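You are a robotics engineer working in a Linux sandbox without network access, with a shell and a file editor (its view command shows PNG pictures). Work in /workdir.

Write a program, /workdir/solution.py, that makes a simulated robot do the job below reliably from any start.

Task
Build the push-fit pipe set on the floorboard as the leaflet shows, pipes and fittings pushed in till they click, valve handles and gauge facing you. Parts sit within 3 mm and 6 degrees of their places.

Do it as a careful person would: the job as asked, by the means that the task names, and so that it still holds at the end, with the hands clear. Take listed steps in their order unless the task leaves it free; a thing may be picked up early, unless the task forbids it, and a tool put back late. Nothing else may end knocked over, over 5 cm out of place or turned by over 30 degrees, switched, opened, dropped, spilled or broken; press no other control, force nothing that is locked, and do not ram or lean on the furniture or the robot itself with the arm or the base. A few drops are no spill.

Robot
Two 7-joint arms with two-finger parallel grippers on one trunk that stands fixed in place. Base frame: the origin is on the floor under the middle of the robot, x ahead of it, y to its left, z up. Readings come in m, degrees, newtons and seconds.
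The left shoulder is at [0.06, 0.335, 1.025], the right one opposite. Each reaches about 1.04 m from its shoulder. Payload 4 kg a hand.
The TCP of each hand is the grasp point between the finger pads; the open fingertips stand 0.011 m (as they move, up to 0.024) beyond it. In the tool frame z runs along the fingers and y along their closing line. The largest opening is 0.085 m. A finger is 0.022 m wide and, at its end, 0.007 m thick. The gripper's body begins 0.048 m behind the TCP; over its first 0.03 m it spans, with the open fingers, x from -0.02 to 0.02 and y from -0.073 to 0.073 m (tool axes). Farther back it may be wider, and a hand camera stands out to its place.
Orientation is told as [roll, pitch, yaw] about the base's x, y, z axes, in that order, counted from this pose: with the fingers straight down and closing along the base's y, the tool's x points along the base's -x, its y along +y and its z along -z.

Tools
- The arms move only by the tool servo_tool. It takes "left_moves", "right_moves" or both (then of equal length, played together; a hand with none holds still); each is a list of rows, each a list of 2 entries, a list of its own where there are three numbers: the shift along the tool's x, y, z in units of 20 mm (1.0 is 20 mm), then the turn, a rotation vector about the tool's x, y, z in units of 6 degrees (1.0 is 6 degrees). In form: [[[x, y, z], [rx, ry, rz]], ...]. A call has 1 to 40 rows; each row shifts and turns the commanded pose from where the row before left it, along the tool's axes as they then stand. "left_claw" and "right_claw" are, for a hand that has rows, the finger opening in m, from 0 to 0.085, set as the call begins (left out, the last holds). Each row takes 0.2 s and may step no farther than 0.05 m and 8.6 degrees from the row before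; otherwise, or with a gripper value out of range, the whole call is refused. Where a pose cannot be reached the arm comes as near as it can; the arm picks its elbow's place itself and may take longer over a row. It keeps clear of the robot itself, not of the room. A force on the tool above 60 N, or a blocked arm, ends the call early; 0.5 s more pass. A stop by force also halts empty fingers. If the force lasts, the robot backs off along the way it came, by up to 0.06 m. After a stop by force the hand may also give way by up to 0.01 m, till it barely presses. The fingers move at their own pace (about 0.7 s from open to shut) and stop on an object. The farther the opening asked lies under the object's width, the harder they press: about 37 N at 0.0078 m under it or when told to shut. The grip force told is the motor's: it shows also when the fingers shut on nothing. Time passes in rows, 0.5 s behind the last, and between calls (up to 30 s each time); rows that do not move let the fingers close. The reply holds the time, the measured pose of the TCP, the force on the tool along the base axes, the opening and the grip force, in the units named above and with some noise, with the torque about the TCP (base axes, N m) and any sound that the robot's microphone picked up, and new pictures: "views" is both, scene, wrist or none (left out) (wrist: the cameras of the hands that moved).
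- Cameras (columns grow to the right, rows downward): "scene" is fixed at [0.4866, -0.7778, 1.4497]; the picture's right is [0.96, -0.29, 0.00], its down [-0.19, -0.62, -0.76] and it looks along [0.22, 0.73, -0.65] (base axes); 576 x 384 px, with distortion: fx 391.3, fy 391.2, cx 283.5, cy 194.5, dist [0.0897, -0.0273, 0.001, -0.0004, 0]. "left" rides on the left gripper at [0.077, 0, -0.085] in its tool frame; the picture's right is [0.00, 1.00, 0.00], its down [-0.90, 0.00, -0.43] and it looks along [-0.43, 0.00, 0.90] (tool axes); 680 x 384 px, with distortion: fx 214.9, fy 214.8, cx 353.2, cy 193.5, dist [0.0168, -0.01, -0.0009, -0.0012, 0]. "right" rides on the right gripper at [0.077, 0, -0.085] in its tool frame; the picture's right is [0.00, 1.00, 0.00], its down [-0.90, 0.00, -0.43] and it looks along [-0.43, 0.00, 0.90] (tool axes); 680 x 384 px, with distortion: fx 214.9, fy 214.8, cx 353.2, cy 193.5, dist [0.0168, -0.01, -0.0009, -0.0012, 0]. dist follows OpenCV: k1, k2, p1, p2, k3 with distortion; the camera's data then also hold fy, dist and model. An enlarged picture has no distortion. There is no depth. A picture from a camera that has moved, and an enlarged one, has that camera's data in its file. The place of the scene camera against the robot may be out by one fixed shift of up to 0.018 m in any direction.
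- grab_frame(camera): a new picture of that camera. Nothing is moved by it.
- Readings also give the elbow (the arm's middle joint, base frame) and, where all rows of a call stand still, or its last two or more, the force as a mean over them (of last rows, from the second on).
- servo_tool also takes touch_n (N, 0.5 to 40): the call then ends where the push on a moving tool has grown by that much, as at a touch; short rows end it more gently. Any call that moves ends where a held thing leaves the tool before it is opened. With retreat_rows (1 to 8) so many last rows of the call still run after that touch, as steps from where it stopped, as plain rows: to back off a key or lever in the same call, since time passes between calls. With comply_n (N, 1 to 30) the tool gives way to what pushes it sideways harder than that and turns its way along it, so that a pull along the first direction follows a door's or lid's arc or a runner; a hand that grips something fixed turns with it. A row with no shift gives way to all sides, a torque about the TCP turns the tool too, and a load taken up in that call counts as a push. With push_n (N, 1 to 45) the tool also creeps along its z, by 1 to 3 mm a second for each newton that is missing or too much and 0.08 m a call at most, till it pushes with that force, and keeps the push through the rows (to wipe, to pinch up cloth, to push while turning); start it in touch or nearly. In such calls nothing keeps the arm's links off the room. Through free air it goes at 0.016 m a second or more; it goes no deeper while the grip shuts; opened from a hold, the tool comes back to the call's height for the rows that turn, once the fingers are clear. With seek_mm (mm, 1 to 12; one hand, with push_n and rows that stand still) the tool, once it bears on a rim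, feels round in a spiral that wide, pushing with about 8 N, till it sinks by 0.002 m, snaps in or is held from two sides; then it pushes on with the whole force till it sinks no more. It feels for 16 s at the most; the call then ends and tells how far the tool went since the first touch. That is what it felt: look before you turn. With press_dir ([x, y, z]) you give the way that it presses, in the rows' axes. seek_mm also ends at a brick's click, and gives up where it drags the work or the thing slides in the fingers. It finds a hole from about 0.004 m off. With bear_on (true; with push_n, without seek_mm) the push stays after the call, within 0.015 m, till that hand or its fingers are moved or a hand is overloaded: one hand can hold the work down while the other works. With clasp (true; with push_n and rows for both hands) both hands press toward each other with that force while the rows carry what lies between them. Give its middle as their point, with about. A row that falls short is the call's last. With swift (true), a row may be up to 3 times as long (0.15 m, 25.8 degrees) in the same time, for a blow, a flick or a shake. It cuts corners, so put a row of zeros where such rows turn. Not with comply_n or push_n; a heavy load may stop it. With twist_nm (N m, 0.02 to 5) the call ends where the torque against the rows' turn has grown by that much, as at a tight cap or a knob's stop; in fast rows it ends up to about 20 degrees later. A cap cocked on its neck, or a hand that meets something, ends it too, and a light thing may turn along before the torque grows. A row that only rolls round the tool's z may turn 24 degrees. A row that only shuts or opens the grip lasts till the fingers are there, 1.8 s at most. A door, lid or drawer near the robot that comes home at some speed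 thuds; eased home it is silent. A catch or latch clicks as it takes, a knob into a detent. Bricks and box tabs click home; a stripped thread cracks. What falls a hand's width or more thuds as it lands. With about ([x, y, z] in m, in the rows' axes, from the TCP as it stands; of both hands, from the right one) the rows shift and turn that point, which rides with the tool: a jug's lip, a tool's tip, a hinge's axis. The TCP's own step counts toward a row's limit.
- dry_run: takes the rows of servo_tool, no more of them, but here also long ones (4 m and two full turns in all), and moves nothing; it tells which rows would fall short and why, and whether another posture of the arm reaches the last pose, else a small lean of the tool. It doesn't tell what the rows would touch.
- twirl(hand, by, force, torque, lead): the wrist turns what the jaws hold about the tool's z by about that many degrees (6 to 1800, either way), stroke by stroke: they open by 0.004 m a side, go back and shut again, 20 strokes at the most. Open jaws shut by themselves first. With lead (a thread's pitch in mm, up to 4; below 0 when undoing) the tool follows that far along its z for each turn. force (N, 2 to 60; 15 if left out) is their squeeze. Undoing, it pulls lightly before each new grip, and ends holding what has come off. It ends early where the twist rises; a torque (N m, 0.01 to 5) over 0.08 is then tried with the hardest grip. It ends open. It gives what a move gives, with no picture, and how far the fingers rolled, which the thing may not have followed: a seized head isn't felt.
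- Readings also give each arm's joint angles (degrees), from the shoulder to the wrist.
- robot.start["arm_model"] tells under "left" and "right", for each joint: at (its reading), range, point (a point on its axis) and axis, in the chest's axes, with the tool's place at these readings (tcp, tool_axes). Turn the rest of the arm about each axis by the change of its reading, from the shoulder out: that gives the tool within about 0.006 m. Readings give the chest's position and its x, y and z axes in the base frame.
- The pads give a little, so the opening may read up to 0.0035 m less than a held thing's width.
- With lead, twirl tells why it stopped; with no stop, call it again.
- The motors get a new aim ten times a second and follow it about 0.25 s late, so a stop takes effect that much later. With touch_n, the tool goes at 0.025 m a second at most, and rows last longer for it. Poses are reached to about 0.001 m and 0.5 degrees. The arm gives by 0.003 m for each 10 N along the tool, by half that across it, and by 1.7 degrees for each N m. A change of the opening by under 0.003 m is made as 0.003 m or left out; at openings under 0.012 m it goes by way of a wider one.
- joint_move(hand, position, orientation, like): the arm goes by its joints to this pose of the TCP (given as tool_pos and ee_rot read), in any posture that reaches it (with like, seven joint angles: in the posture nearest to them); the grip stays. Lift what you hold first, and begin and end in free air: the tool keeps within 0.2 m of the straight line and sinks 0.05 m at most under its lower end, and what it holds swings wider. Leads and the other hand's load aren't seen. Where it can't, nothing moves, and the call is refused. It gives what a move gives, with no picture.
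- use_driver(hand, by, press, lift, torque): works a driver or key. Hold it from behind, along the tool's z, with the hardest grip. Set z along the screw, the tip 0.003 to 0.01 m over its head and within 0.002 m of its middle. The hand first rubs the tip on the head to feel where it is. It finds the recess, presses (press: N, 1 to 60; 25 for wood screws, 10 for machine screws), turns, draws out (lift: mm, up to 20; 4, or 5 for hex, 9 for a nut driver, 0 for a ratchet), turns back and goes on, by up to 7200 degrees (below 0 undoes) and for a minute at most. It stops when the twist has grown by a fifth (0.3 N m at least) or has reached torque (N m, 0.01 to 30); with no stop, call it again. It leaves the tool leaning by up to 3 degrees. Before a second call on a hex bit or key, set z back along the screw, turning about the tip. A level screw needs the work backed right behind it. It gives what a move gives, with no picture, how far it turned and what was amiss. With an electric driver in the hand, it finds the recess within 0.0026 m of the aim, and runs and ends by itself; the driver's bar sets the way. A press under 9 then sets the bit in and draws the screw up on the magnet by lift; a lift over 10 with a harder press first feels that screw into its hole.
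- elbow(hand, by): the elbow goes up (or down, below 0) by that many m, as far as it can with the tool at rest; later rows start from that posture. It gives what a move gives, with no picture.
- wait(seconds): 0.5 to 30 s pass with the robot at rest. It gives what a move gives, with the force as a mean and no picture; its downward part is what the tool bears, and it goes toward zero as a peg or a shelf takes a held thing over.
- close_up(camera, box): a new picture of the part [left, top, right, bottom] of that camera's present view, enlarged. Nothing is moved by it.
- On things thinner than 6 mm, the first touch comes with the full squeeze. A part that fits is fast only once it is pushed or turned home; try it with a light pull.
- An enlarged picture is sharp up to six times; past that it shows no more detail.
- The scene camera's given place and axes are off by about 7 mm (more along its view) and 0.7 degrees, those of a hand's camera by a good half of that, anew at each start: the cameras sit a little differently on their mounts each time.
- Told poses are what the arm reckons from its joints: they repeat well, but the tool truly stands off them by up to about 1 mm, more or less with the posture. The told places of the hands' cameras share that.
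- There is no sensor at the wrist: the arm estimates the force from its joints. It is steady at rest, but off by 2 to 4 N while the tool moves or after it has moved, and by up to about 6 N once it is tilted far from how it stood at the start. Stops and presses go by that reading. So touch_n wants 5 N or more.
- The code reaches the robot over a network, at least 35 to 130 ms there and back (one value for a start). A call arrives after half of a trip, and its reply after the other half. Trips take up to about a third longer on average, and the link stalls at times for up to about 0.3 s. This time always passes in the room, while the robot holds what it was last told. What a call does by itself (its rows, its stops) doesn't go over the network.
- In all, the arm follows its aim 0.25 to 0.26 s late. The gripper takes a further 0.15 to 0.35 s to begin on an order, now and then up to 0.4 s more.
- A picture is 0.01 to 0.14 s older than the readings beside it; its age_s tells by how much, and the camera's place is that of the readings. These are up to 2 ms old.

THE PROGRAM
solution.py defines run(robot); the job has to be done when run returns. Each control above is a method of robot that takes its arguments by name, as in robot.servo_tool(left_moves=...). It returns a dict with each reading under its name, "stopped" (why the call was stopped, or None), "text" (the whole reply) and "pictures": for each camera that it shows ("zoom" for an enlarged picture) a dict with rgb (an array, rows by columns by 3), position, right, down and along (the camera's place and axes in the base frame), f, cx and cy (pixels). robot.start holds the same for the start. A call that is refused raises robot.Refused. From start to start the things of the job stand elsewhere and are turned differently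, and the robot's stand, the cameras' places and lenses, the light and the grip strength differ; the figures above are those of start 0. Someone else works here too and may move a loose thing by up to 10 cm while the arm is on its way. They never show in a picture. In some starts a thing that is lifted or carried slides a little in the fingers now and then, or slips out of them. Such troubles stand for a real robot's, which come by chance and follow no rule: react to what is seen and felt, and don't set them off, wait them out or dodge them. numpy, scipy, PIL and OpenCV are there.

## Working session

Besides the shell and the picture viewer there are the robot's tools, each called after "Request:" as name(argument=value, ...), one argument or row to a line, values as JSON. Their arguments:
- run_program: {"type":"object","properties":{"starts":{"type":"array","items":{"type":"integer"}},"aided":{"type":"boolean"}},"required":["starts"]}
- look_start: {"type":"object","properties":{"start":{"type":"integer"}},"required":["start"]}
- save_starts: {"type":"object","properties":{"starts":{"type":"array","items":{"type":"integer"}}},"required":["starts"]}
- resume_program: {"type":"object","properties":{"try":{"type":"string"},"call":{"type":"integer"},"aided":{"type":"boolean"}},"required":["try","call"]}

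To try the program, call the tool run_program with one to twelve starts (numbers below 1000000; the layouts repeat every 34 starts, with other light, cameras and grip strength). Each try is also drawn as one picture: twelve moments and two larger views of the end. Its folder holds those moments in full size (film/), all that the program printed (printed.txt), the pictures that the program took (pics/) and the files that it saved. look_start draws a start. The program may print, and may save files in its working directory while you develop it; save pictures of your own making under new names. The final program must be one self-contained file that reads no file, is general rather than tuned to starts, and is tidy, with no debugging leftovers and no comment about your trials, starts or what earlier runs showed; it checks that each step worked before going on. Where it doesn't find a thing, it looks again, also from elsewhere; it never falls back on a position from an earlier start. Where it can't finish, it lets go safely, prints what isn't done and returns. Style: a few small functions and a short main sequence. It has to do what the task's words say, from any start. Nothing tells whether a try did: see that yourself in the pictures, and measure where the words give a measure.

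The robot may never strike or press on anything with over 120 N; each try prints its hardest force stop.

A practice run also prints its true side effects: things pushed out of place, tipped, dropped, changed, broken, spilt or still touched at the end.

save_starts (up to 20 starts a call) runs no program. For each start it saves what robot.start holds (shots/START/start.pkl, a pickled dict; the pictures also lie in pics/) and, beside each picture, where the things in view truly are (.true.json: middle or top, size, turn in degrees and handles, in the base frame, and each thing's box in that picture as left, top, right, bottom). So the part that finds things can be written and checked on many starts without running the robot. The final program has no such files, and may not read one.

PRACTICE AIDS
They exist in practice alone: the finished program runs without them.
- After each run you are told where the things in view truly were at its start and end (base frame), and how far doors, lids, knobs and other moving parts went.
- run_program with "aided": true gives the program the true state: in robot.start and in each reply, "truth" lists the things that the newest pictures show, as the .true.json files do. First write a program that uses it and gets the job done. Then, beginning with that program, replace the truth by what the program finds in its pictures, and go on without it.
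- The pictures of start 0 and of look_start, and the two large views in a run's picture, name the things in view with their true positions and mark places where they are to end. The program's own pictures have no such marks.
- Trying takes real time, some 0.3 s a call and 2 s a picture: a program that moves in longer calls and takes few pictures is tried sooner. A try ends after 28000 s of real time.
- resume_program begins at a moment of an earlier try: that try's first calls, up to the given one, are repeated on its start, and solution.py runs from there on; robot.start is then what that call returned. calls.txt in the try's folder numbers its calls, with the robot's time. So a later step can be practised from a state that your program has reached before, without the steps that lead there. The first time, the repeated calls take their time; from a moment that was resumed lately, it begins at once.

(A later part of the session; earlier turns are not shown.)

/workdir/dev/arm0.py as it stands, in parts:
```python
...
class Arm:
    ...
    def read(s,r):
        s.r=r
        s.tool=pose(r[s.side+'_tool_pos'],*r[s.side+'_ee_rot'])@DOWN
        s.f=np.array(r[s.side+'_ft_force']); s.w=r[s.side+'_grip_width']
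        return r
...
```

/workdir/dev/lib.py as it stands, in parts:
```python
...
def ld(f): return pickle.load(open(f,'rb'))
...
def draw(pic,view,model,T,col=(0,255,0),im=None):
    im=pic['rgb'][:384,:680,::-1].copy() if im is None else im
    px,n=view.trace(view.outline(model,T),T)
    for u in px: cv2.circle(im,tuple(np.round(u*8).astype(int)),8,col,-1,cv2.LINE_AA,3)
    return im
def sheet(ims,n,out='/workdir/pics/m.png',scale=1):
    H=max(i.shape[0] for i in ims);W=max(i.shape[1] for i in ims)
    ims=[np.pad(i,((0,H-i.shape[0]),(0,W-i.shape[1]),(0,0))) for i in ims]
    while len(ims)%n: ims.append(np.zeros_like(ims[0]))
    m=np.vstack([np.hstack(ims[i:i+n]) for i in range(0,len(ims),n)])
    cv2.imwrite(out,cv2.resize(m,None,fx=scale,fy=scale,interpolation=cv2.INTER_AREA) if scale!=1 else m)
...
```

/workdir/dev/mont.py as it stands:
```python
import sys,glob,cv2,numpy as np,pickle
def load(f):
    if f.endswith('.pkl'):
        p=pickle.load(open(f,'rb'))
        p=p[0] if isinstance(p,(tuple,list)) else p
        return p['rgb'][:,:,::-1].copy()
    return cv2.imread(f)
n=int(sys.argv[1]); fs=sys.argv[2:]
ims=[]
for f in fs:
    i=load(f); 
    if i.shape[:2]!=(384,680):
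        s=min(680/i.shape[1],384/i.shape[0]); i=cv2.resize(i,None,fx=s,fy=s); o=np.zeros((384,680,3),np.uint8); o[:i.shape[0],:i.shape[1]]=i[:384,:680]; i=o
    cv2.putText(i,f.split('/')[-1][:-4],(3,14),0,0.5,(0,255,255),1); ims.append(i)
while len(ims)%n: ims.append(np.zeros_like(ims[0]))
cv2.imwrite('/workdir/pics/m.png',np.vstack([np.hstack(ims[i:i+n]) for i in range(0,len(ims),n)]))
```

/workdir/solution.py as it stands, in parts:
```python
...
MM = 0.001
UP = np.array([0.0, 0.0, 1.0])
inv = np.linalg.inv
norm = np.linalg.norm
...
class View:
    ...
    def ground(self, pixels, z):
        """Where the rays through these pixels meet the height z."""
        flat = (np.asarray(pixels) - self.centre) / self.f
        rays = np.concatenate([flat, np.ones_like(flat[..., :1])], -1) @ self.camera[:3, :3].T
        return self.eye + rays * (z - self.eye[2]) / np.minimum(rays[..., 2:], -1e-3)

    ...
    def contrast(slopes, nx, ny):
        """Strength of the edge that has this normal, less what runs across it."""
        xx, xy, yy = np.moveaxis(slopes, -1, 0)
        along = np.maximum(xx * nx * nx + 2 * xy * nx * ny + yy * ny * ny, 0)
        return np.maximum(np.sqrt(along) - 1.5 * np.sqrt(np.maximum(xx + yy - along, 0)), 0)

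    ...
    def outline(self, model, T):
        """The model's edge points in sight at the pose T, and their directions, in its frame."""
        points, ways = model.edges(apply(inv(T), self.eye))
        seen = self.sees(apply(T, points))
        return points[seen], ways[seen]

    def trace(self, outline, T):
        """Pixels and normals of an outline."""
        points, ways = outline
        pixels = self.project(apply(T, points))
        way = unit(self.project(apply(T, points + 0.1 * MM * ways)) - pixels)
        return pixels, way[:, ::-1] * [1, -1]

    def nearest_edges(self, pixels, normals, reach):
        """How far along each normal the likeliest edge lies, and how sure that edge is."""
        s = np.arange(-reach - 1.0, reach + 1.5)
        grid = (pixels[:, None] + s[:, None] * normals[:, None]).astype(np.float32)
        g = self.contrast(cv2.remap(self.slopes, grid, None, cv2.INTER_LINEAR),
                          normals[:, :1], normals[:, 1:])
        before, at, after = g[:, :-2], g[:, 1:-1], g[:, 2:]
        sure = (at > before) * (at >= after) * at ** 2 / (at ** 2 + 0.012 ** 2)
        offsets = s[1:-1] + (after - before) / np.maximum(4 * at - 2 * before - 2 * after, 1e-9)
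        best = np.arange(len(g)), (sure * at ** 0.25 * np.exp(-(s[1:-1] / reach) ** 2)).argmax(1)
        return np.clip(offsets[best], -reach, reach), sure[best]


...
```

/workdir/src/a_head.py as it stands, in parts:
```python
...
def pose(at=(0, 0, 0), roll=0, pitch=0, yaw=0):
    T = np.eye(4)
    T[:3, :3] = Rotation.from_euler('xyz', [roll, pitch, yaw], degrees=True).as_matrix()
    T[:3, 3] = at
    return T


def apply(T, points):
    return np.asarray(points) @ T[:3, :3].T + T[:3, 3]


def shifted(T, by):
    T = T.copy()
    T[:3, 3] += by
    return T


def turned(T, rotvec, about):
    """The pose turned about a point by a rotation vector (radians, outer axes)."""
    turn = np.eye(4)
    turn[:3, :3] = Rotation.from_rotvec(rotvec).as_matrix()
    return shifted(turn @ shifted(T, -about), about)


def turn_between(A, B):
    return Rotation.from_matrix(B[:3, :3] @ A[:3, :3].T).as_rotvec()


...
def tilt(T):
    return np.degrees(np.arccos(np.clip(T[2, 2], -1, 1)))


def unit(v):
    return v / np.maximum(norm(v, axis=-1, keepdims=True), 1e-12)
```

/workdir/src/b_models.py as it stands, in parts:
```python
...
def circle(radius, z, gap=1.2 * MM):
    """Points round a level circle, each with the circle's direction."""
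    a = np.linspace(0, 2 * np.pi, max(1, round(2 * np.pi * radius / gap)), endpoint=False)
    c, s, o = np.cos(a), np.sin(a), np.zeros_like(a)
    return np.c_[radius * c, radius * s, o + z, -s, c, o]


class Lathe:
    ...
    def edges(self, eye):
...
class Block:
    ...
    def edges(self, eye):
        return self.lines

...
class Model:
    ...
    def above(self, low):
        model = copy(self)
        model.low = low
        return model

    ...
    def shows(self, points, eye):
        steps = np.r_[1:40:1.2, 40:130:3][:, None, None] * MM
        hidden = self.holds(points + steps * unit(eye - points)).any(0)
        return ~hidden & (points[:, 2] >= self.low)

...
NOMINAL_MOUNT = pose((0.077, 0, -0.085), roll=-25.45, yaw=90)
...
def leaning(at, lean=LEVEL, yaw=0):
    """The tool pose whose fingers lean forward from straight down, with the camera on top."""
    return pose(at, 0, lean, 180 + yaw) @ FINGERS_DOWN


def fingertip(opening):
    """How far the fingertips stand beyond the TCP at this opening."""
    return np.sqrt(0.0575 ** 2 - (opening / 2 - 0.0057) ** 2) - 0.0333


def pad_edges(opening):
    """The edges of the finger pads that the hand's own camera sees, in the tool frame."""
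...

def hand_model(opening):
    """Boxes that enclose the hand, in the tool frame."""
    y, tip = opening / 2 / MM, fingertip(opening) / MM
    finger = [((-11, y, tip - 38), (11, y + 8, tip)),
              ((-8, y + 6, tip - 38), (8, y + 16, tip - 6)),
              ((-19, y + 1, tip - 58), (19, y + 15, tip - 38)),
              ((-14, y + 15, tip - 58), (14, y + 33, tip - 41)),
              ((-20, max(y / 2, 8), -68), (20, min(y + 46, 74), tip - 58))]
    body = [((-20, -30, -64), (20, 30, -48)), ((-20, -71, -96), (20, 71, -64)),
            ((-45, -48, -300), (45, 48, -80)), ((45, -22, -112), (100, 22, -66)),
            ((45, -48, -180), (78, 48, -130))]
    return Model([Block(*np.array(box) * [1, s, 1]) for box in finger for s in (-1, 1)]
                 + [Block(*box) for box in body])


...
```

```bash
cd /workdir && R=runs/016_start2 && python3 dev/mont.py 3 $R/left_wide.pkl $R/right_wide.pkl $R/tpipe_1.pkl $R/tins_1.pkl $R/tcol_0.pkl $R/hole0_1.pkl $R/stop_1.pkl $R/valve_1.pkl $R/loop_1.pkl; python3 -c "
import json
for t in json.load(open('shots/3/pics/000_scene.true.json'))['things']: print(t)
" | cut -c1-260
```

```text
{'name': 'thin pipe collar', 'centre': [0.58, 0.281, 0.745], 'size': [0.041, 0.041, 0.011], 'yaw': -114.0, 'tilt': 0, 'foot_top_z': [0.74, 0.751], 'box': [235, 133, 248, 144]}
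{'name': 'thin pipe insert', 'centre': [0.642, 0.267, 0.762], 'size': [0.014, 0.014, 0.028], 'yaw': -90.0, 'tilt': 0, 'foot_top_z': [0.748, 0.776], 'box': [259, 130, 263, 137]}
{'name': 'wide pipe collar', 'centre': [0.564, -0.185, 0.745], 'size': [0.048, 0.048, 0.011], 'yaw': -77.0, 'tilt': 0, 'foot_top_z': [0.74, 0.751], 'box': [254, 258, 273, 277]}
{'name': 'wide pipe insert', 'centre': [0.698, 0.197, 0.762], 'size': [0.021, 0.021, 0.028], 'yaw': -90.0, 'tilt': 0, 'foot_top_z': [0.748, 0.776], 'box': [279, 142, 286, 151]}
{'name': 'wide pipe collar', 'centre': [0.757, 0.394, 0.745], 'size': [0.048, 0.048, 0.011], 'yaw': -88.0, 'tilt': 0, 'foot_top_z': [0.74, 0.751], 'box': [280, 103, 294, 114]}
{'name': 'wide pipe insert', 'centre': [0.698, 0.267, 0.762], 'size': [0.021, 0.021, 0.028], 'yaw': -90.0, 'tilt': 0, 'foot_top_z': [0.748, 0.776], 'box': [275, 126, 281, 136]}
{'name': 'thin pipe collar', 'centre': [0.641, -0.273, 0.745], 'size': [0.041, 0.041, 0.011], 'yaw': -58.0, 'tilt': 0, 'foot_top_z': [0.74, 0.751], 'box': [293, 285, 311, 303]}
{'name': 'thin pipe insert', 'centre': [0.642, 0.197, 0.762], 'size': [0.014, 0.014, 0.028], 'yaw': -90.0, 'tilt': 0, 'foot_top_z': [0.748, 0.776], 'box': [263, 145, 268, 153]}
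{'name': 'thin red pipe', 'centre': [0.775, 0.225, 0.79], 'size': [0.015, 0.015, 0.088], 'yaw': -90.0, 'tilt': 0, 'foot_top_z': [0.746, 0.834], 'box': [302, 119, 307, 138]}
{'name': 'push-fit stop end', 'centre': [0.559, -0.303, 0.755], 'size': [0.028, 0.028, 0.031], 'yaw': -117.0, 'tilt': 0, 'foot_top_z': [0.74, 0.771], 'box': [264, 306, 277, 321]}
{'name': 'wide red pipe', 'centre': [0.835, 0.315, 0.802], 'size': [0.022, 0.022, 0.112], 'yaw': -90.0, 'tilt': 0, 'foot_top_z': [0.746, 0.858], 'box': [311, 90, 320, 117]}
{'name': 'red service valve', 'centre': [0.827, -0.216, 0.776], 'size': [0.035, 0.049, 0.072], 'yaw': -78.0, 'tilt': 0, 'foot_top_z': [0.74, 0.812], 'box': [359, 238, 382, 264]}
{'name': 'wide blue pipe', 'centre': [0.835, 0.225, 0.802], 'size': [0.022, 0.022, 0.112], 'yaw': -90.0, 'tilt': 0, 'foot_top_z': [0.746, 0.858], 'box': [318, 108, 328, 136]}
{'name': 'blue service valve', 'centre': [0.728, -0.278, 0.776], 'size': [0.035, 0.049, 0.072], 'yaw': -109.0, 'tilt': 0, 'foot_top_z': [0.74, 0.812], 'box': [327, 270, 352, 297]}
{'name': 'thin blue pipe', 'centre': [0.775, 0.315, 0.79], 'size': [0.015, 0.015, 0.088], 'yaw': -90.0, 'tilt': 0, 'foot_top_z': [0.746, 0.834], 'box': [295, 100, 300, 119]}
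{'name': 'push-fit stop end', 'centre': [0.662, -0.408, 0.755], 'size': [0.028, 0.028, 0.031], 'yaw': -119.0, 'tilt': 0, 'foot_top_z': [0.74, 0.771], 'box': [321, 343, 334, 359]}
```

View /workdir/pics/m.png

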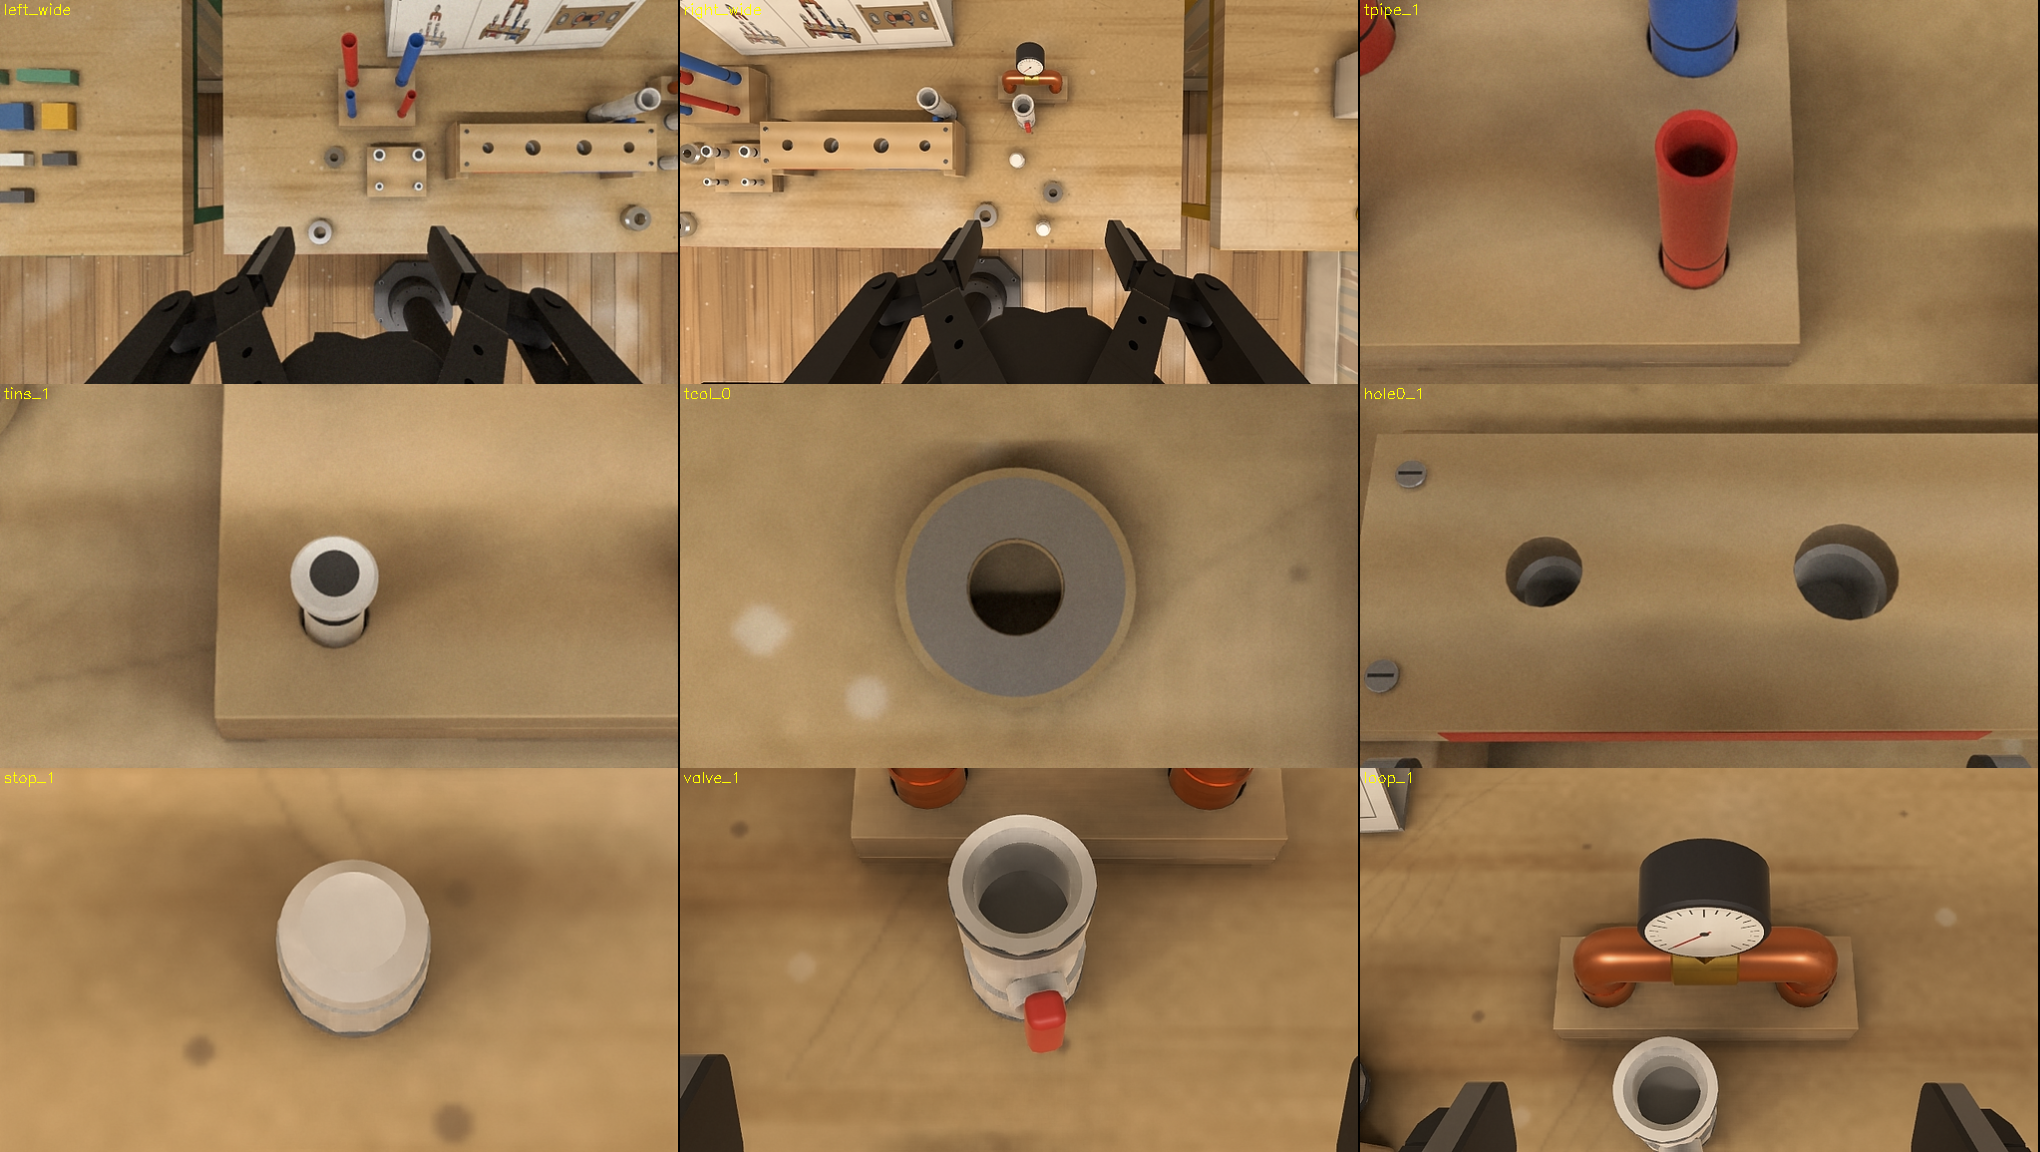

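```bash
cd /workdir && python3 -c "
import pickle,numpy as np
np.set_printoptions(precision=2,suppress=True,linewidth=170)
for s in range(20):
    d=pickle.load(open(f'shots/{s}/start.pkl','rb'))
    if s==0: print(list(d.keys())); print({k:v for k,v in d['pictures']['left'].items() if k!='rgb'}); print(d['arm_model']['left'])
    k=[k for k in d if 'joint' in k]
    print(s,*[np.round(d[x]).astype(int) for x in k], np.array(d['left_tool_pos']))
"; cat runs/016_start2/calls.txt | head -8 | cut -c1-200
```

```text
['stopped', 'text', 'clock', 'left_tool_pos', 'left_ee_rot', 'left_ft_force', 'left_wrist_torque', 'left_grip_width', 'left_finger_force', 'left_joint angles', 'left_elbow', 'right_tool_pos', 'right_ee_rot', 'right_ft_force', 'right_wrist_torque', 'right_grip_width', 'right_finger_force', 'right_joint angles', 'right_elbow', 'chest position', 'chest axes', 'pictures', 'arm_model']
{'position': array([0.45, 0.13, 1.1 ]), 'right': array([-0.,  1.,  0.]), 'down': array([ 0.9 , -0.  ,  0.43]), 'along': array([ 0.43,  0.  , -0.9 ]), 'f': 214.9, 'cx': 353.2, 'cy': 193.5, 'fy': 214.8, 'dist': array([ 0.02, -0.01, -0.  , -0.  ,  0.  ]), 'model': 'radial', 'age_s': 0.127}
{'at': [4.36, 32.85, -33.46, 73.42, 17.77, 78.79, 143.07], 'range': [[-175.0, 175.0], [-126.0, 126.0], [-175.0, 175.0], [2.0, 145.0], [-175.0, 175.0], [-117.0, 117.0], [-175.0, 175.0]], 'point': [[0.06, 0.33, -0.1284], [0.0604, 0.3354, 0.0], [0.1747, 0.333, 0.1767], [0.2851, 0.3193, 0.3554], [0.4452, 0.1913, 0.3169], [0.5281, 0.1287, 0.2963], [0.5281, 0.1286, 0.1289]], 'axis': [[0.0, 0.0, -1.0], [0.0759, 0.9971, 0.0], [0.5408, -0.0412, 0.8401], [0.5252, 0.7967, -0.2991], [0.784, -0.5897, -0.1939], [0.6012, 0.7991, 0.0003], [0.0006, -0.0001, -1.0]], 'slides': [False, False, False, False, False, False, False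], 'tcp': [0.5282, 0.1285, -0.0132], 'tool_axes': [[-1.0, 0.0005, -0.0006], [0.0005, 1.0, -0.0001], [0.0006, -0.0001, -1.0]]}
0 [  4  33 -34  73  18  79 143] [-46  21 -85  89  21  89 141] [0.53 0.13 1.01]
1 [ -30    5   10   96   -1   78 -140] [-36  33 -73  89  31  82 141] [0.33 0.55 1.07]
2 [  0  28 -32  75  15  81 148] [-20  18 -58  84  15  86 142] [0.52 0.17 1.04]
3 [ 13  20 -25  76   9  86 143] [-24  31 -64  78  28  87 142] [0.45 0.11 1.09]
4 [ 17  22 -22  76   8  84 142] [-44  31 -82  83  30  92 145] [0.45 0.09 1.07]
5 [-19  19 -57  85  16  85 142] [-37  29 -74  80  28  91 146] [0.42 0.18 1.09]
6 [ -25    6   16   99   -2   76 -138] [-25  30 -58  89  26  76 144] [0.33 0.55 1.06]
7 [ -31   24   14   84   -6   73 -135] [-22  33 -62  82  29  83 140] [0.42 0.63 1.  ]
8 [ -18   24   29   76  -11   83 -134] [-44  33 -83  86  33  89 142] [0.44 0.61 1.06]
9 [ 12  20 -25  80   8  82 143] [-26  33 -65  84  30  82 140] [0.45 0.11 1.07]
10 [ -2  11 -28  88   5  82 154] [-28  31 -68  79  29  88 142] [0.42 0.19 1.09]
11 [  5  12 -23  82   5  86 152] [-31  30 -70  80  28  89 143] [0.42 0.18 1.1 ]
12 [-28  34 -71  83  32  85 138] [-13  32 -52  80  25  80 142] [0.49 0.24 1.04]
13 [-17  30 -51  84  23  77 145] [-25  27 -56  85  23  80 148] [0.5  0.21 1.02]
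14 [ 13  20 -25  73   8  89 143] [-25  34 -64  87  31  79 139] [0.45 0.11 1.11]
15 [  3  20 -36  78  11  86 142] [-27  31 -63  85  28  81 143] [0.44 0.13 1.09]
16 [-23  39 -70  84  36  82 133] [-21  18 -59  84  16  86 142] [0.5  0.21 1.01]
17 [-23  34 -67  78  31  88 138] [ -9  17 -45  80  12  88 144] [0.5  0.21 1.06]
18 [ -2  12 -29  88   6  82 153] [-23  32 -64  79  28  86 141] [0.42 0.19 1.08]
19 [ -4  30 -40  76  19  81 145] [-30  22 -72  85  20  88 138] [0.52 0.17 1.03]
1 6.9 s joint_move
2 13.8 s joint_move
3 14.8 s servo_tool
4 14.8 s close_up
5 14.9 s close_up
6 15.0 s close_up
7 15.4 s close_up
8 16.4 s servo_tool
```

```bash
cd /workdir && python3 dev/mont.py 3 $(ls runs/015_start1/*.pkl runs/014_start1/*.pkl runs/013_start1/*.pkl| head -12); ls runs/015_start1 runs/014_start1 runs/013_start1 | tr '\n' ' '
```

```text
runs/013_start1: above0.pkl above1.pkl after0.pkl after1.pkl calls.txt film film.png pics printed.txt solution.py  runs/014_start1: calls.txt collar0.pkl collar1.pkl collar2.pkl collar3.pkl end.pkl film film.png gauge.pkl ins0.pkl ins1.pkl ins2.pkl ins3.pkl insb0.pkl insb1.pkl insb2.pkl insb3.pkl pics printed.txt solution.py stop0.pkl stop3.pkl valve1.pkl valve2.pkl  runs/015_start1: calls.txt end.pkl end1.pkl end2.pkl film film.png g.pkl gh.pkl pics printed.txt solution.py v.pkl vh.pkl vv.pkl 
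```

View /workdir/pics/m.png

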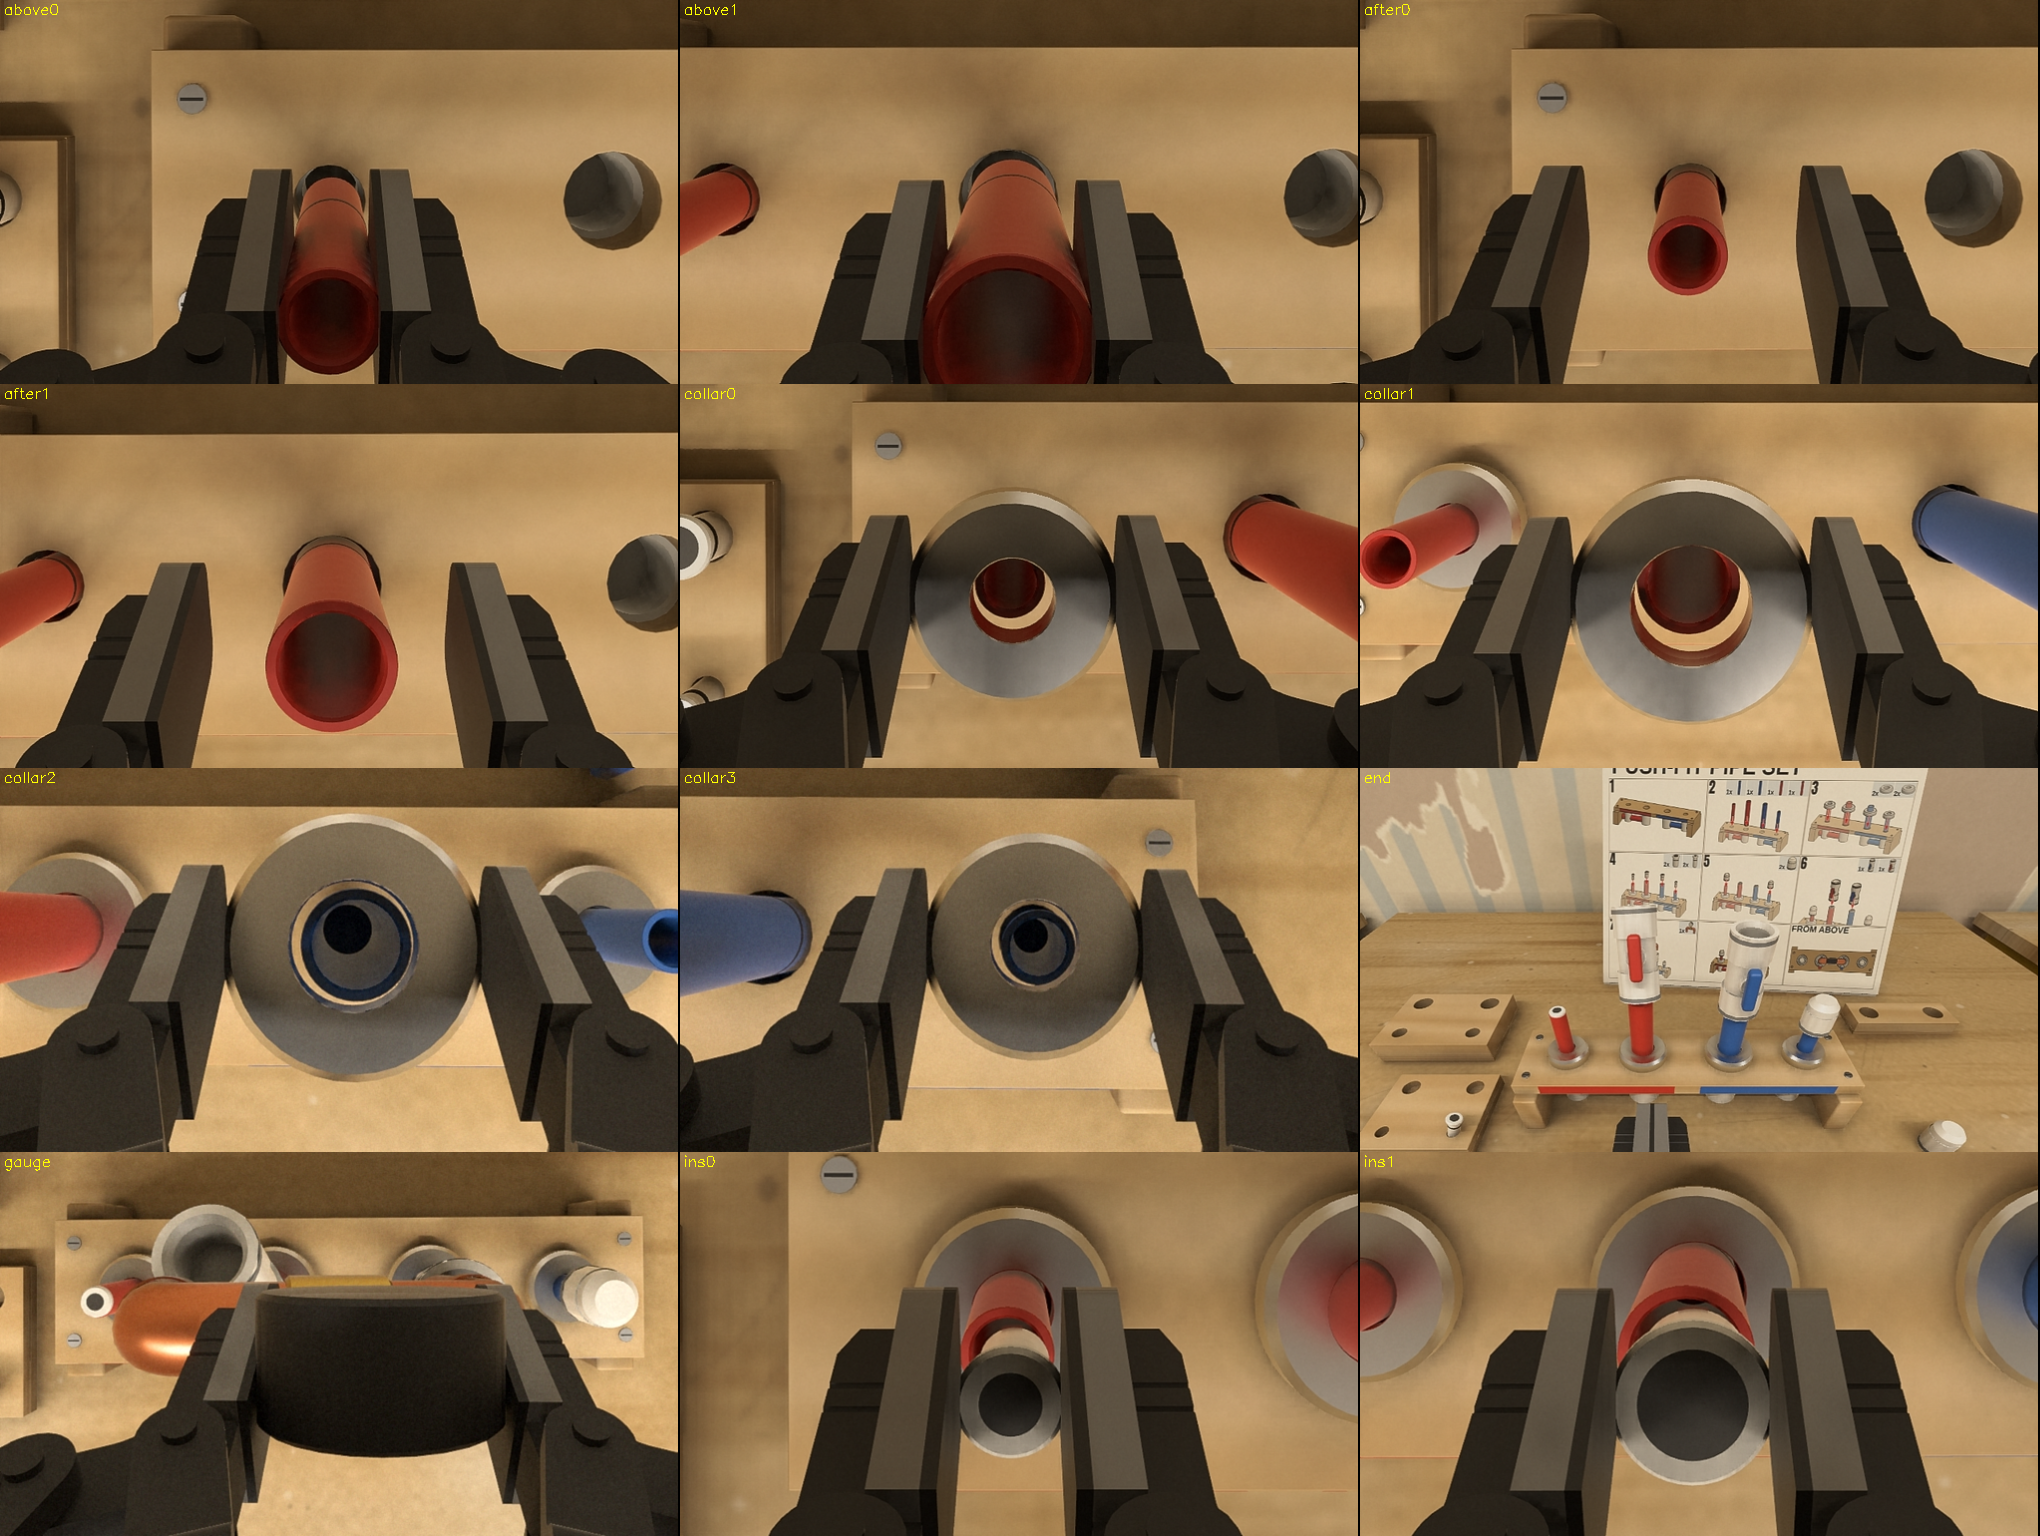

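```bash
cd /workdir && python3 - <<'E'
s=open('src/b_models.py').read()
i=s.index('def hand_model')
s=s[:i]+'''def hand_boxes(opening):
    """The low and high corners of boxes that enclose the hand, in the tool frame."""
    y, tip = opening / 2 / MM, fingertip(opening) / MM
    finger = np.array([((-11, y, tip - 38), (11, y + 8, tip)),
                       ((-8, y + 6, tip - 38), (8, y + 16, tip - 6)),
                       ((-19, y + 1, tip - 58), (19, y + 15, tip - 38)),
                       ((-14, y + 15, tip - 58), (14, y + 33, tip - 41)),
                       ((-20, max(y / 2, 8), -68), (20, min(y + 46, 74), tip - 58))])
    body = [((-20, -30, -64), (20, 30, -48)), ((-20, -71, -96), (20, 71, -64)),
            ((-45, -48, -300), (45, 48, -80)), ((45, -22, -112), (100, 22, -66)),
            ((45, -48, -180), (78, 48, -130))]
    return np.sort(np.vstack([finger, finger * [1, -1, 1], body]), axis=1) * MM


def hand_corners(opening):
    return np.array([corner for box in hand_boxes(opening) for corner in product(*box.T)])


def clearance(tool, opening, points):
    """How far the hand keeps from these points; below 0 where it would hit one."""
    P = apply(inv(tool), points)
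    P = P[(np.abs(P[:, :2]) < 0.11).all(1) & (P[:, 2] < 0.05)]
    return min(np.maximum(low - P, P - high).max(1).min(initial=1)
               for low, high in hand_boxes(opening))
'''
open('src/b_models.py','w').write(s)
E
cat > src/d_vision.py <<'E'


# ---------------------------------------------------------------- seeing

HUES = {'wood': (0, 0), 'plain': (-0.12, -0.28), 'red': (0.9, -0.2), 'blue': (-0.75, -0.85),
        'copper': (0.45, 0.25)}

Match = namedtuple('Match', 'score T')


def best_of(matches):
    return max(matches, key=lambda match: match.score)


class View:
    """An undistorted picture with the poses of the camera and of the hand that is in its way.

    Colours are judged against the tones of the bench's wood.
    """
    WAYS = 8

    def __init__(self, picture, camera, tool=None, opening=None, wood=None):
        self.camera, self.eye, self.tool, self.opening = camera, camera[:3, 3], tool, opening
        self.f, self.centre = picture['f'], np.array([picture['cx'], picture['cy']])
        self.size = np.array(picture['rgb'].shape[1::-1])
        red, green, blue = cv2.split(np.log(picture['rgb'].astype(np.float32) + 20))
        self.tones = cv2.GaussianBlur(
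            cv2.merge([(red + green + blue) / 3, red - green, green - blue]), (0, 0), 0.8)
        self.wood = np.median(self.tones, axis=(0, 1)) if wood is None else wood

    def project(self, points):
        q = apply(inv(self.camera), points)
        return q[..., :2] / np.maximum(q[..., 2:], 0.01) * self.f + self.centre

    def ground(self, pixels, z):
        """Where the rays through these pixels meet the height z."""
        flat = (np.asarray(pixels) - self.centre) / self.f
        rays = np.concatenate([flat, np.ones_like(flat[..., :1])], -1) @ self.camera[:3, :3].T
        return self.eye + rays * (z - self.eye[2]) / np.minimum(rays[..., 2:], -1e-3)

    def sees(self, points):
        pixels = self.project(points)
        seen = ((pixels > 3) & (pixels < self.size - 4)).all(-1)
        if self.tool is not None:
            eye, P = apply(inv(self.tool), self.eye), apply(inv(self.tool), points)
            sides = (hand_boxes(self.opening) - eye) / (P - eye + 1e-12)[:, None, None]
            enter, leave = sides.min(2).max(2), sides.max(2).min(2)
            seen &= ~((enter < leave) & (enter > 0) & (enter < 0.99)).any(1)
        return seen

    @cached_property
    def colours(self):
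        """For each colour, the pixels that have it."""
        light, *hue = np.moveaxis(self.tones - self.wood, -1, 0)
        nearest = np.argmin([np.hypot(hue[0] - a, hue[1] - b) for a, b in HUES.values()], axis=0)
        masks = {name: nearest == i for i, name in enumerate(HUES)}
        return {**masks, 'white': masks['plain'] & (light > -0.4)}

    def tint(self, model, T):
        """The share of the model's spots that have their colour; 0 if a colour is out of sight."""
        shares = []
        for colour, spots in model.spots:
            points = apply(T, spots[model.shows(spots, apply(inv(T), self.eye))])
            u, v = np.round(self.project(points[self.sees(points)])).astype(int).T
            shares.append(self.colours[colour][v, u].mean() if len(u) >= 3 else 0)
        return min(shares, default=1)

    @cached_property
    def slopes(self):
        gx, gy = (cv2.Sobel(self.tones, -1, i, 1 - i, scale=1 / 8) for i in (1, 0))
        return cv2.merge([(gx * gx).sum(2), (gx * gy).sum(2), (gy * gy).sum(2)])

    @staticmethod
    def contrast(slopes, nx, ny):
        """Strength of the edge that has this normal, less what runs across it."""
        xx, xy, yy = np.moveaxis(slopes, -1, 0)
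        along = np.maximum(xx * nx * nx + 2 * xy * nx * ny + yy * ny * ny, 0)
        return np.maximum(np.sqrt(along) - 1.5 * np.sqrt(np.maximum(xx + yy - along, 0)), 0)

    @cached_property
    def edge_maps(self):
        maps = []
        for a in np.arange(self.WAYS) * np.pi / self.WAYS:
            g = self.contrast(self.slopes, float(np.cos(a)), float(np.sin(a)))
            g = cv2.dilate(g * g / (g * g + 0.02 ** 2), np.ones((3, 3), np.uint8))
            maps.append(cv2.GaussianBlur(g, (0, 0), 1.0))
        return np.array(maps)

    def outline(self, model, T):
        """The model's edge points in sight at the pose T, and their directions, in its frame.

        They are thinned where the picture crowds them.
        """
        eye = apply(inv(T), self.eye)
        points, ways = model.edges(eye)
        rays = points - eye
        share = (norm(np.cross(ways, unit(rays)), axis=1) * self.sees(apply(T, points))
                 * np.minimum(1, 0.6 * MM * self.f / norm(rays, axis=1)))
        kept = np.diff(np.floor(np.cumsum(share)), prepend=0) > 0
        return points[kept], ways[kept]

    def trace(self, outline, T):
        """Pixels and normals of an outline."""
        points, ways = outline
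        pixels = self.project(apply(T, points))
        way = unit(self.project(apply(T, points + 0.1 * MM * ways)) - pixels)
        return pixels, way[:, ::-1] * [1, -1]

    def nearest_edges(self, pixels, normals, reach):
        """How far along each normal the likeliest edge lies, and how sure that edge is."""
        s = np.arange(-reach - 1.0, reach + 1.5)
        grid = (pixels[:, None] + s[:, None] * normals[:, None]).astype(np.float32)
        g = self.contrast(cv2.remap(self.slopes, grid, None, cv2.INTER_LINEAR),
                          normals[:, :1], normals[:, 1:])
        before, at, after = g[:, :-2], g[:, 1:-1], g[:, 2:]
        sure = (at > before) * (at >= after) * at ** 2 / (at ** 2 + 0.012 ** 2)
        offsets = s[1:-1] + (after - before) / np.maximum(4 * at - 2 * before - 2 * after, 1e-9)
        best = np.arange(len(g)), (sure * at ** 0.25 * np.exp(-(s[1:-1] / reach) ** 2)).argmax(1)
        return np.clip(offsets[best], -reach, reach), sure[best]


def slide(view, model, T, reach, count=1):
    """The level shifts of the pose, within reach, at which the model's edges match best."""
    outline = view.outline(model, T)
    if len(outline[0]) < 12:
        return [Match(0.0, T)]
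    pixels, normals = view.trace(outline, T)
    middle = apply(T, outline[0].mean(0))
    r = int(np.clip(reach * view.f / norm(middle - view.eye), 1, 350))
    ways = np.round(np.arctan2(normals[:, 1], normals[:, 0]) / np.pi * view.WAYS).astype(int)
    votes = np.zeros((2 * r + 1, 2 * r + 1), np.float32)
    for (u, v), way in zip(np.round(pixels).astype(int), ways % view.WAYS):
        patch = view.edge_maps[way, max(v - r, 0):v + r + 1, max(u - r, 0):u + r + 1]
        top, left = max(r - v, 0), max(r - u, 0)
        votes[top:top + patch.shape[0], left:left + patch.shape[1]] += patch
    matches = []
    for _ in range(count):
        _, most, _, where = cv2.minMaxLoc(votes)
        cv2.circle(votes, where, 8, 0, -1)
        there = view.ground(view.project(middle) + where - r, middle[2])
        matches.append(Match(most / len(pixels), shifted(T, there - middle)))
    return matches


def fit(views, model, T, give, near=None, reaches=(5, 3, 2, 2)):
    """Draws the pose onto the pictures' edges; the score is the share of the edges that match.

    give tells how far the pose may well be from near (or from T), in mm along its three axes
    and in degrees about them.
    """
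    near = T if near is None else near
    axes = np.kron(np.eye(2), near[:3, :3])
    stiff = axes / np.r_[np.array(give[:3]) * MM, np.radians(give[3:])] ** 2 @ axes.T
    for reach in reaches:
        outlines = [(view, view.outline(model, T)) for view in views]
        outlines = [(view, outline) for view, outline in outlines if len(outline[0]) >= 12]
        if not outlines:
            return Match(0.0, T)
        for _ in range(3):
            pivot = apply(T, model.pivot)
            pulls = [edge_pulls(view, outline, T, pivot, reach) for view, outline in outlines]
            J, offsets, sure = map(np.concatenate, zip(*pulls))
            w = sure / (1 + (3 * offsets / reach) ** 2) / reach ** 2
            off = np.r_[pivot - apply(near, model.pivot), turn_between(near, T)]
            step = np.linalg.solve(J.T * w @ J + stiff, J.T * w @ offsets - stiff @ off)
            T = shifted(turned(T, step[3:], pivot), step[:3])
    return Match(float(np.mean(sure * np.exp(-(offsets / 1.5) ** 4))), T)


def edge_pulls(view, outline, T, pivot, reach):
    """For each point of an outline: how it moves with the pose, its miss, and how sure that is."""
    pixels, normals = view.trace(outline, T)
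    points = apply(T, outline[0])
    q = apply(inv(view.camera), points)
    pull = np.c_[normals, -(normals * q[:, :2]).sum(1) / q[:, 2]] * view.f / q[:, 2:]
    pull = pull @ view.camera[:3, :3].T
    return np.c_[pull, np.cross(points - pivot, pull)], *view.nearest_edges(pixels, normals, reach)


def locate(view, model, guesses, reach, give):
    """The best match of the model within reach of any of these poses."""
    starts = [(slide(view, model, T, reach)[0], T) for T in guesses]
    starts.sort(key=lambda start: -start[0].score)
    return best_of(fit([view], model, start.T, give, near) for start, near in starts[:3])


def camera_mount(pictures, opening):
    """The camera's true pose in the tool frame, from a picture and close-ups of the open pads."""
    pads, tool = pad_edges(opening), leaning((0, 0, 0))
    wide, *close = [View(picture, tool @ NOMINAL_MOUNT) for picture in pictures]
    give = (10, 10, 10, 0.6, 0.6, 0.6)
    guesses = [shifted(tool, UP * dz * MM) for dz in range(-16, 17, 2)]
    score, T = fit(close, pads, locate(wide, pads, guesses, 0.014, give).T, give, tool, (4, 3, 2, 2, 2))
    return Match(score, inv(T) @ tool @ NOMINAL_MOUNT)
E
cat > dev/t2.py <<'E'
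exec(open('/workdir/dev/lib.py').read())
# colours of spots and single-view fits on run 016 data
KIND=dict(tpipe=PIPES[0],wpipe=PIPES[2],tins=INSERTS[0],wins=INSERTS[1],tcol=COLLARS[0],wcol=COLLARS[1],stop=STOP_END,valve=VALVES[0],loop=LOOP)
NAME=dict(tpipe='thin red pipe',wpipe='wide blue pipe',tins='thin pipe insert',wins='wide pipe insert',tcol='thin pipe collar',wcol='wide pipe collar',stop='push-fit stop end',valve='red service valve')
ims=[]
for st in (2,7):
    d=f'/workdir/runs/016_start{st}/'
    tr=json.load(open(f'/workdir/shots/{st}/pics/000_scene.true.json'))['things']
    for n,k in KIND.items():
        side='right' if n in('stop','valve','loop') else 'left'; sg=1 if side=='left' else -1
        M=ld(d+side+'_mount.pk'); wp=ld(d+side+'_wide.pkl'); wood=np.median(View(wp[0],wp[1]@M).tones[60:220,220:460],axis=(0,1))
        if n=='loop': T=pose((0.825,-0.33,0.746))
        else:
            c=[t for t in tr if t['name']==NAME[n] and t['centre'][1]*sg>0]
            t=min(c,key=lambda t:t['centre'][0]-(t['centre'][1] if 'ins' in n else 0))
            T=pose([*t['centre'][:2],0.74+k.raised],yaw=t['yaw']+90 if n=='valve' else 0)
            if n=='valve': T=T@pose((0.007,0,0))
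        for i in range(5):
            p,tool,w,_=ld(d+f'{n}_{i}.pkl'); v=View(p,tool@M,tool,w,wood); t0=time.time()
            m=locate(v,k.model.above(k.sunk),[T],0.008,(20,20,1.5,1,1,10 if k.faces else .01))
            hue=[]
            for colour,spots in k.model.spots:
                P=apply(m.T,spots[k.model.shows(spots,apply(inv(m.T),v.eye))]); u,vv=np.round(v.project(P[v.sees(P)])).astype(int).T
                hue.append((colour,np.round(np.median(v.tones[vv,u]-wood,axis=0),2).tolist() if len(u) else None))
            print(st,n,i,'%.2f %.2f'%(m.score,v.tint(k.model,m.T)),np.round((m.T[:3,3]-T[:3,3])*1000,1),'tilt %.1f'%tilt(m.T),[(c,h and ['%.2f'%x for x in h]) for c,h in hue],'%.2fs'%(time.time()-t0))
            if i==1 and st==2: ims.append(draw(p,v,k.model.above(k.sunk),m.T))
sheet(ims,3)
E
python3 dev/t2.py | sed "s/'//g" | awk 'NR%5==1 || NR%5==3'
```

```text
2 tpipe 0 0.92 0.89 [-0.5  0.1 -0.3] tilt 0.2 [(red, [-0.57, 0.72, -0.14])] 0.07s
2 tpipe 2 0.92 0.81 [-0.1 -0.  -0.5] tilt 0.2 [(red, [-0.39, 0.75, -0.16])] 0.06s
2 wpipe 0 0.96 0.93 [-0.3  0.2 -0.6] tilt 0.0 [(blue, [-0.57, -0.49, -0.68])] 0.06s
2 wpipe 2 0.96 0.81 [ 0.1  0.2 -0.3] tilt 0.2 [(blue, [-0.15, -0.52, -0.74])] 0.06s
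2 tins 0 0.94 1.00 [-0.3 -0.  -2.6] tilt 0.0 [(plain, [-0.02, -0.14, -0.26])] 0.06s
2 tins 2 0.80 0.94 [-0.2  0.1 -0.6] tilt 0.5 [(plain, [0.13, -0.12, -0.24])] 0.06s
2 wins 0 0.97 1.00 [-0.2  0.4  2.4] tilt 0.1 [(plain, [-0.09, -0.14, -0.25])] 0.06s
2 wins 2 0.79 0.91 [-0.9 -0.   1.2] tilt 0.4 [(plain, [0.09, -0.12, -0.25])] 0.06s
2 tcol 0 0.80 1.00 [-0.2 -0.2 -0.1] tilt 0.4 [(plain, [-0.22, -0.08, -0.19])] 0.07s
2 tcol 2 0.74 1.00 [ 0.1 -0.2 -0.3] tilt 0.3 [(plain, [0.02, -0.09, -0.19])] 0.06s
2 wcol 0 0.85 1.00 [-0.6 -0.7 -0.3] tilt 0.1 [(plain, [-0.11, -0.09, -0.20])] 0.07s
2 wcol 2 0.86 1.00 [-0.5 -0.4 -0.1] tilt 0.0 [(plain, [-0.22, -0.07, -0.15])] 0.07s
2 stop 0 0.71 1.00 [-0.  -0.  -0.5] tilt 0.2 [(plain, [0.48, -0.18, -0.29])] 0.06s
2 stop 2 0.76 1.00 [ 0.2  0.  -0.4] tilt 0.2 [(plain, [0.23, -0.12, -0.25])] 0.06s
2 valve 0 0.83 0.93 [-0.  -0.1 -0.1] tilt 0.2 [(plain, [0.40, -0.14, -0.26]), (red, [-0.33, 0.71, -0.19])] 0.07s
2 valve 2 0.84 0.78 [-0.2  0.1  0.3] tilt 0.1 [(plain, [0.30, -0.15, -0.26]), (red, [-0.60, 0.72, -0.12])] 0.08s
2 loop 0 0.89 0.50 [-0.1 -0.2 -0.4] tilt 0.3 [(copper, [-0.44, 0.26, 0.09]), (plain, [-0.87, -0.11, -0.26])] 0.09s
2 loop 2 0.93 0.50 [0.8 0.3 0.2] tilt 0.4 [(copper, [-0.37, 0.25, 0.09]), (plain, [-0.84, -0.11, -0.27])] 0.09s
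7 tpipe 0 0.87 0.89 [-0.3 -0.  -0.4] tilt 0.3 [(red, [-0.66, 0.71, -0.16])] 0.06s
7 tpipe 2 0.88 0.81 [ 0.2 -0.1 -0.3] tilt 0.3 [(red, [-0.36, 0.75, -0.15])] 0.06s
7 wpipe 0 0.98 1.00 [-0.  -0.1 -0.7] tilt 0.0 [(blue, [-0.59, -0.48, -0.67])] 0.06s
7 wpipe 2 0.96 0.81 [ 0.2 -0.2 -0.5] tilt 0.3 [(blue, [-0.18, -0.55, -0.75])] 0.07s
7 tins 0 0.96 1.00 [ 0.1 -0.2 -2.5] tilt 0.0 [(plain, [-0.18, -0.14, -0.25])] 0.06s
7 tins 2 0.78 0.94 [ 0.5  0.1 -0.6] tilt 0.6 [(plain, [0.04, -0.13, -0.25])] 0.06s
7 wins 0 0.96 1.00 [-0.1  0.1  2.8] tilt 0.1 [(plain, [-0.16, -0.14, -0.25])] 0.06s
7 wins 2 0.79 0.91 [-0.5 -0.4  1.4] tilt 0.5 [(plain, [0.11, -0.14, -0.24])] 0.06s
7 tcol 0 0.87 1.00 [-0.2  0.1  0.2] tilt 0.4 [(plain, [-0.16, -0.10, -0.20])] 0.07s
7 tcol 2 0.82 1.00 [-0.4  0.2  0.2] tilt 0.1 [(plain, [-0.04, -0.08, -0.18])] 0.06s
7 wcol 0 0.84 1.00 [-0.5  0.1  0.1] tilt 0.2 [(plain, [-0.23, -0.11, -0.22])] 0.07s
7 wcol 2 0.87 1.00 [-0.4  0.1  0.3] tilt 0.1 [(plain, [-0.23, -0.08, -0.16])] 0.07s
7 stop 0 0.77 0.97 [-0.5 -0.4 -0.6] tilt 0.8 [(plain, [0.21, -0.14, -0.26])] 0.06s
7 stop 2 0.80 0.97 [-0.4 -0.2 -0.5] tilt 0.2 [(plain, [0.24, -0.13, -0.25])] 0.07s
7 valve 0 0.83 0.78 [ 0.6 -0.9 -0.2] tilt 0.3 [(plain, [-0.14, -0.10, -0.21]), (red, [-0.54, 0.67, -0.19])] 0.08s
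7 valve 2 0.80 0.83 [ 0.  -0.7 -0.1] tilt 0.0 [(plain, [0.27, -0.14, -0.26]), (red, [-0.55, 0.75, -0.16])] 0.08s
7 loop 0 0.80 0.50 [-0.5 -0.6 -0.1] tilt 0.1 [(copper, [-0.57, 0.27, 0.10]), (plain, [-1.01, -0.13, -0.26])] 0.09s
7 loop 2 0.91 0.50 [ 0.  -0.5 -0.5] tilt 0.2 [(copper, [-0.48, 0.25, 0.09]), (plain, [-0.93, -0.12, -0.26])] 0.09s
```

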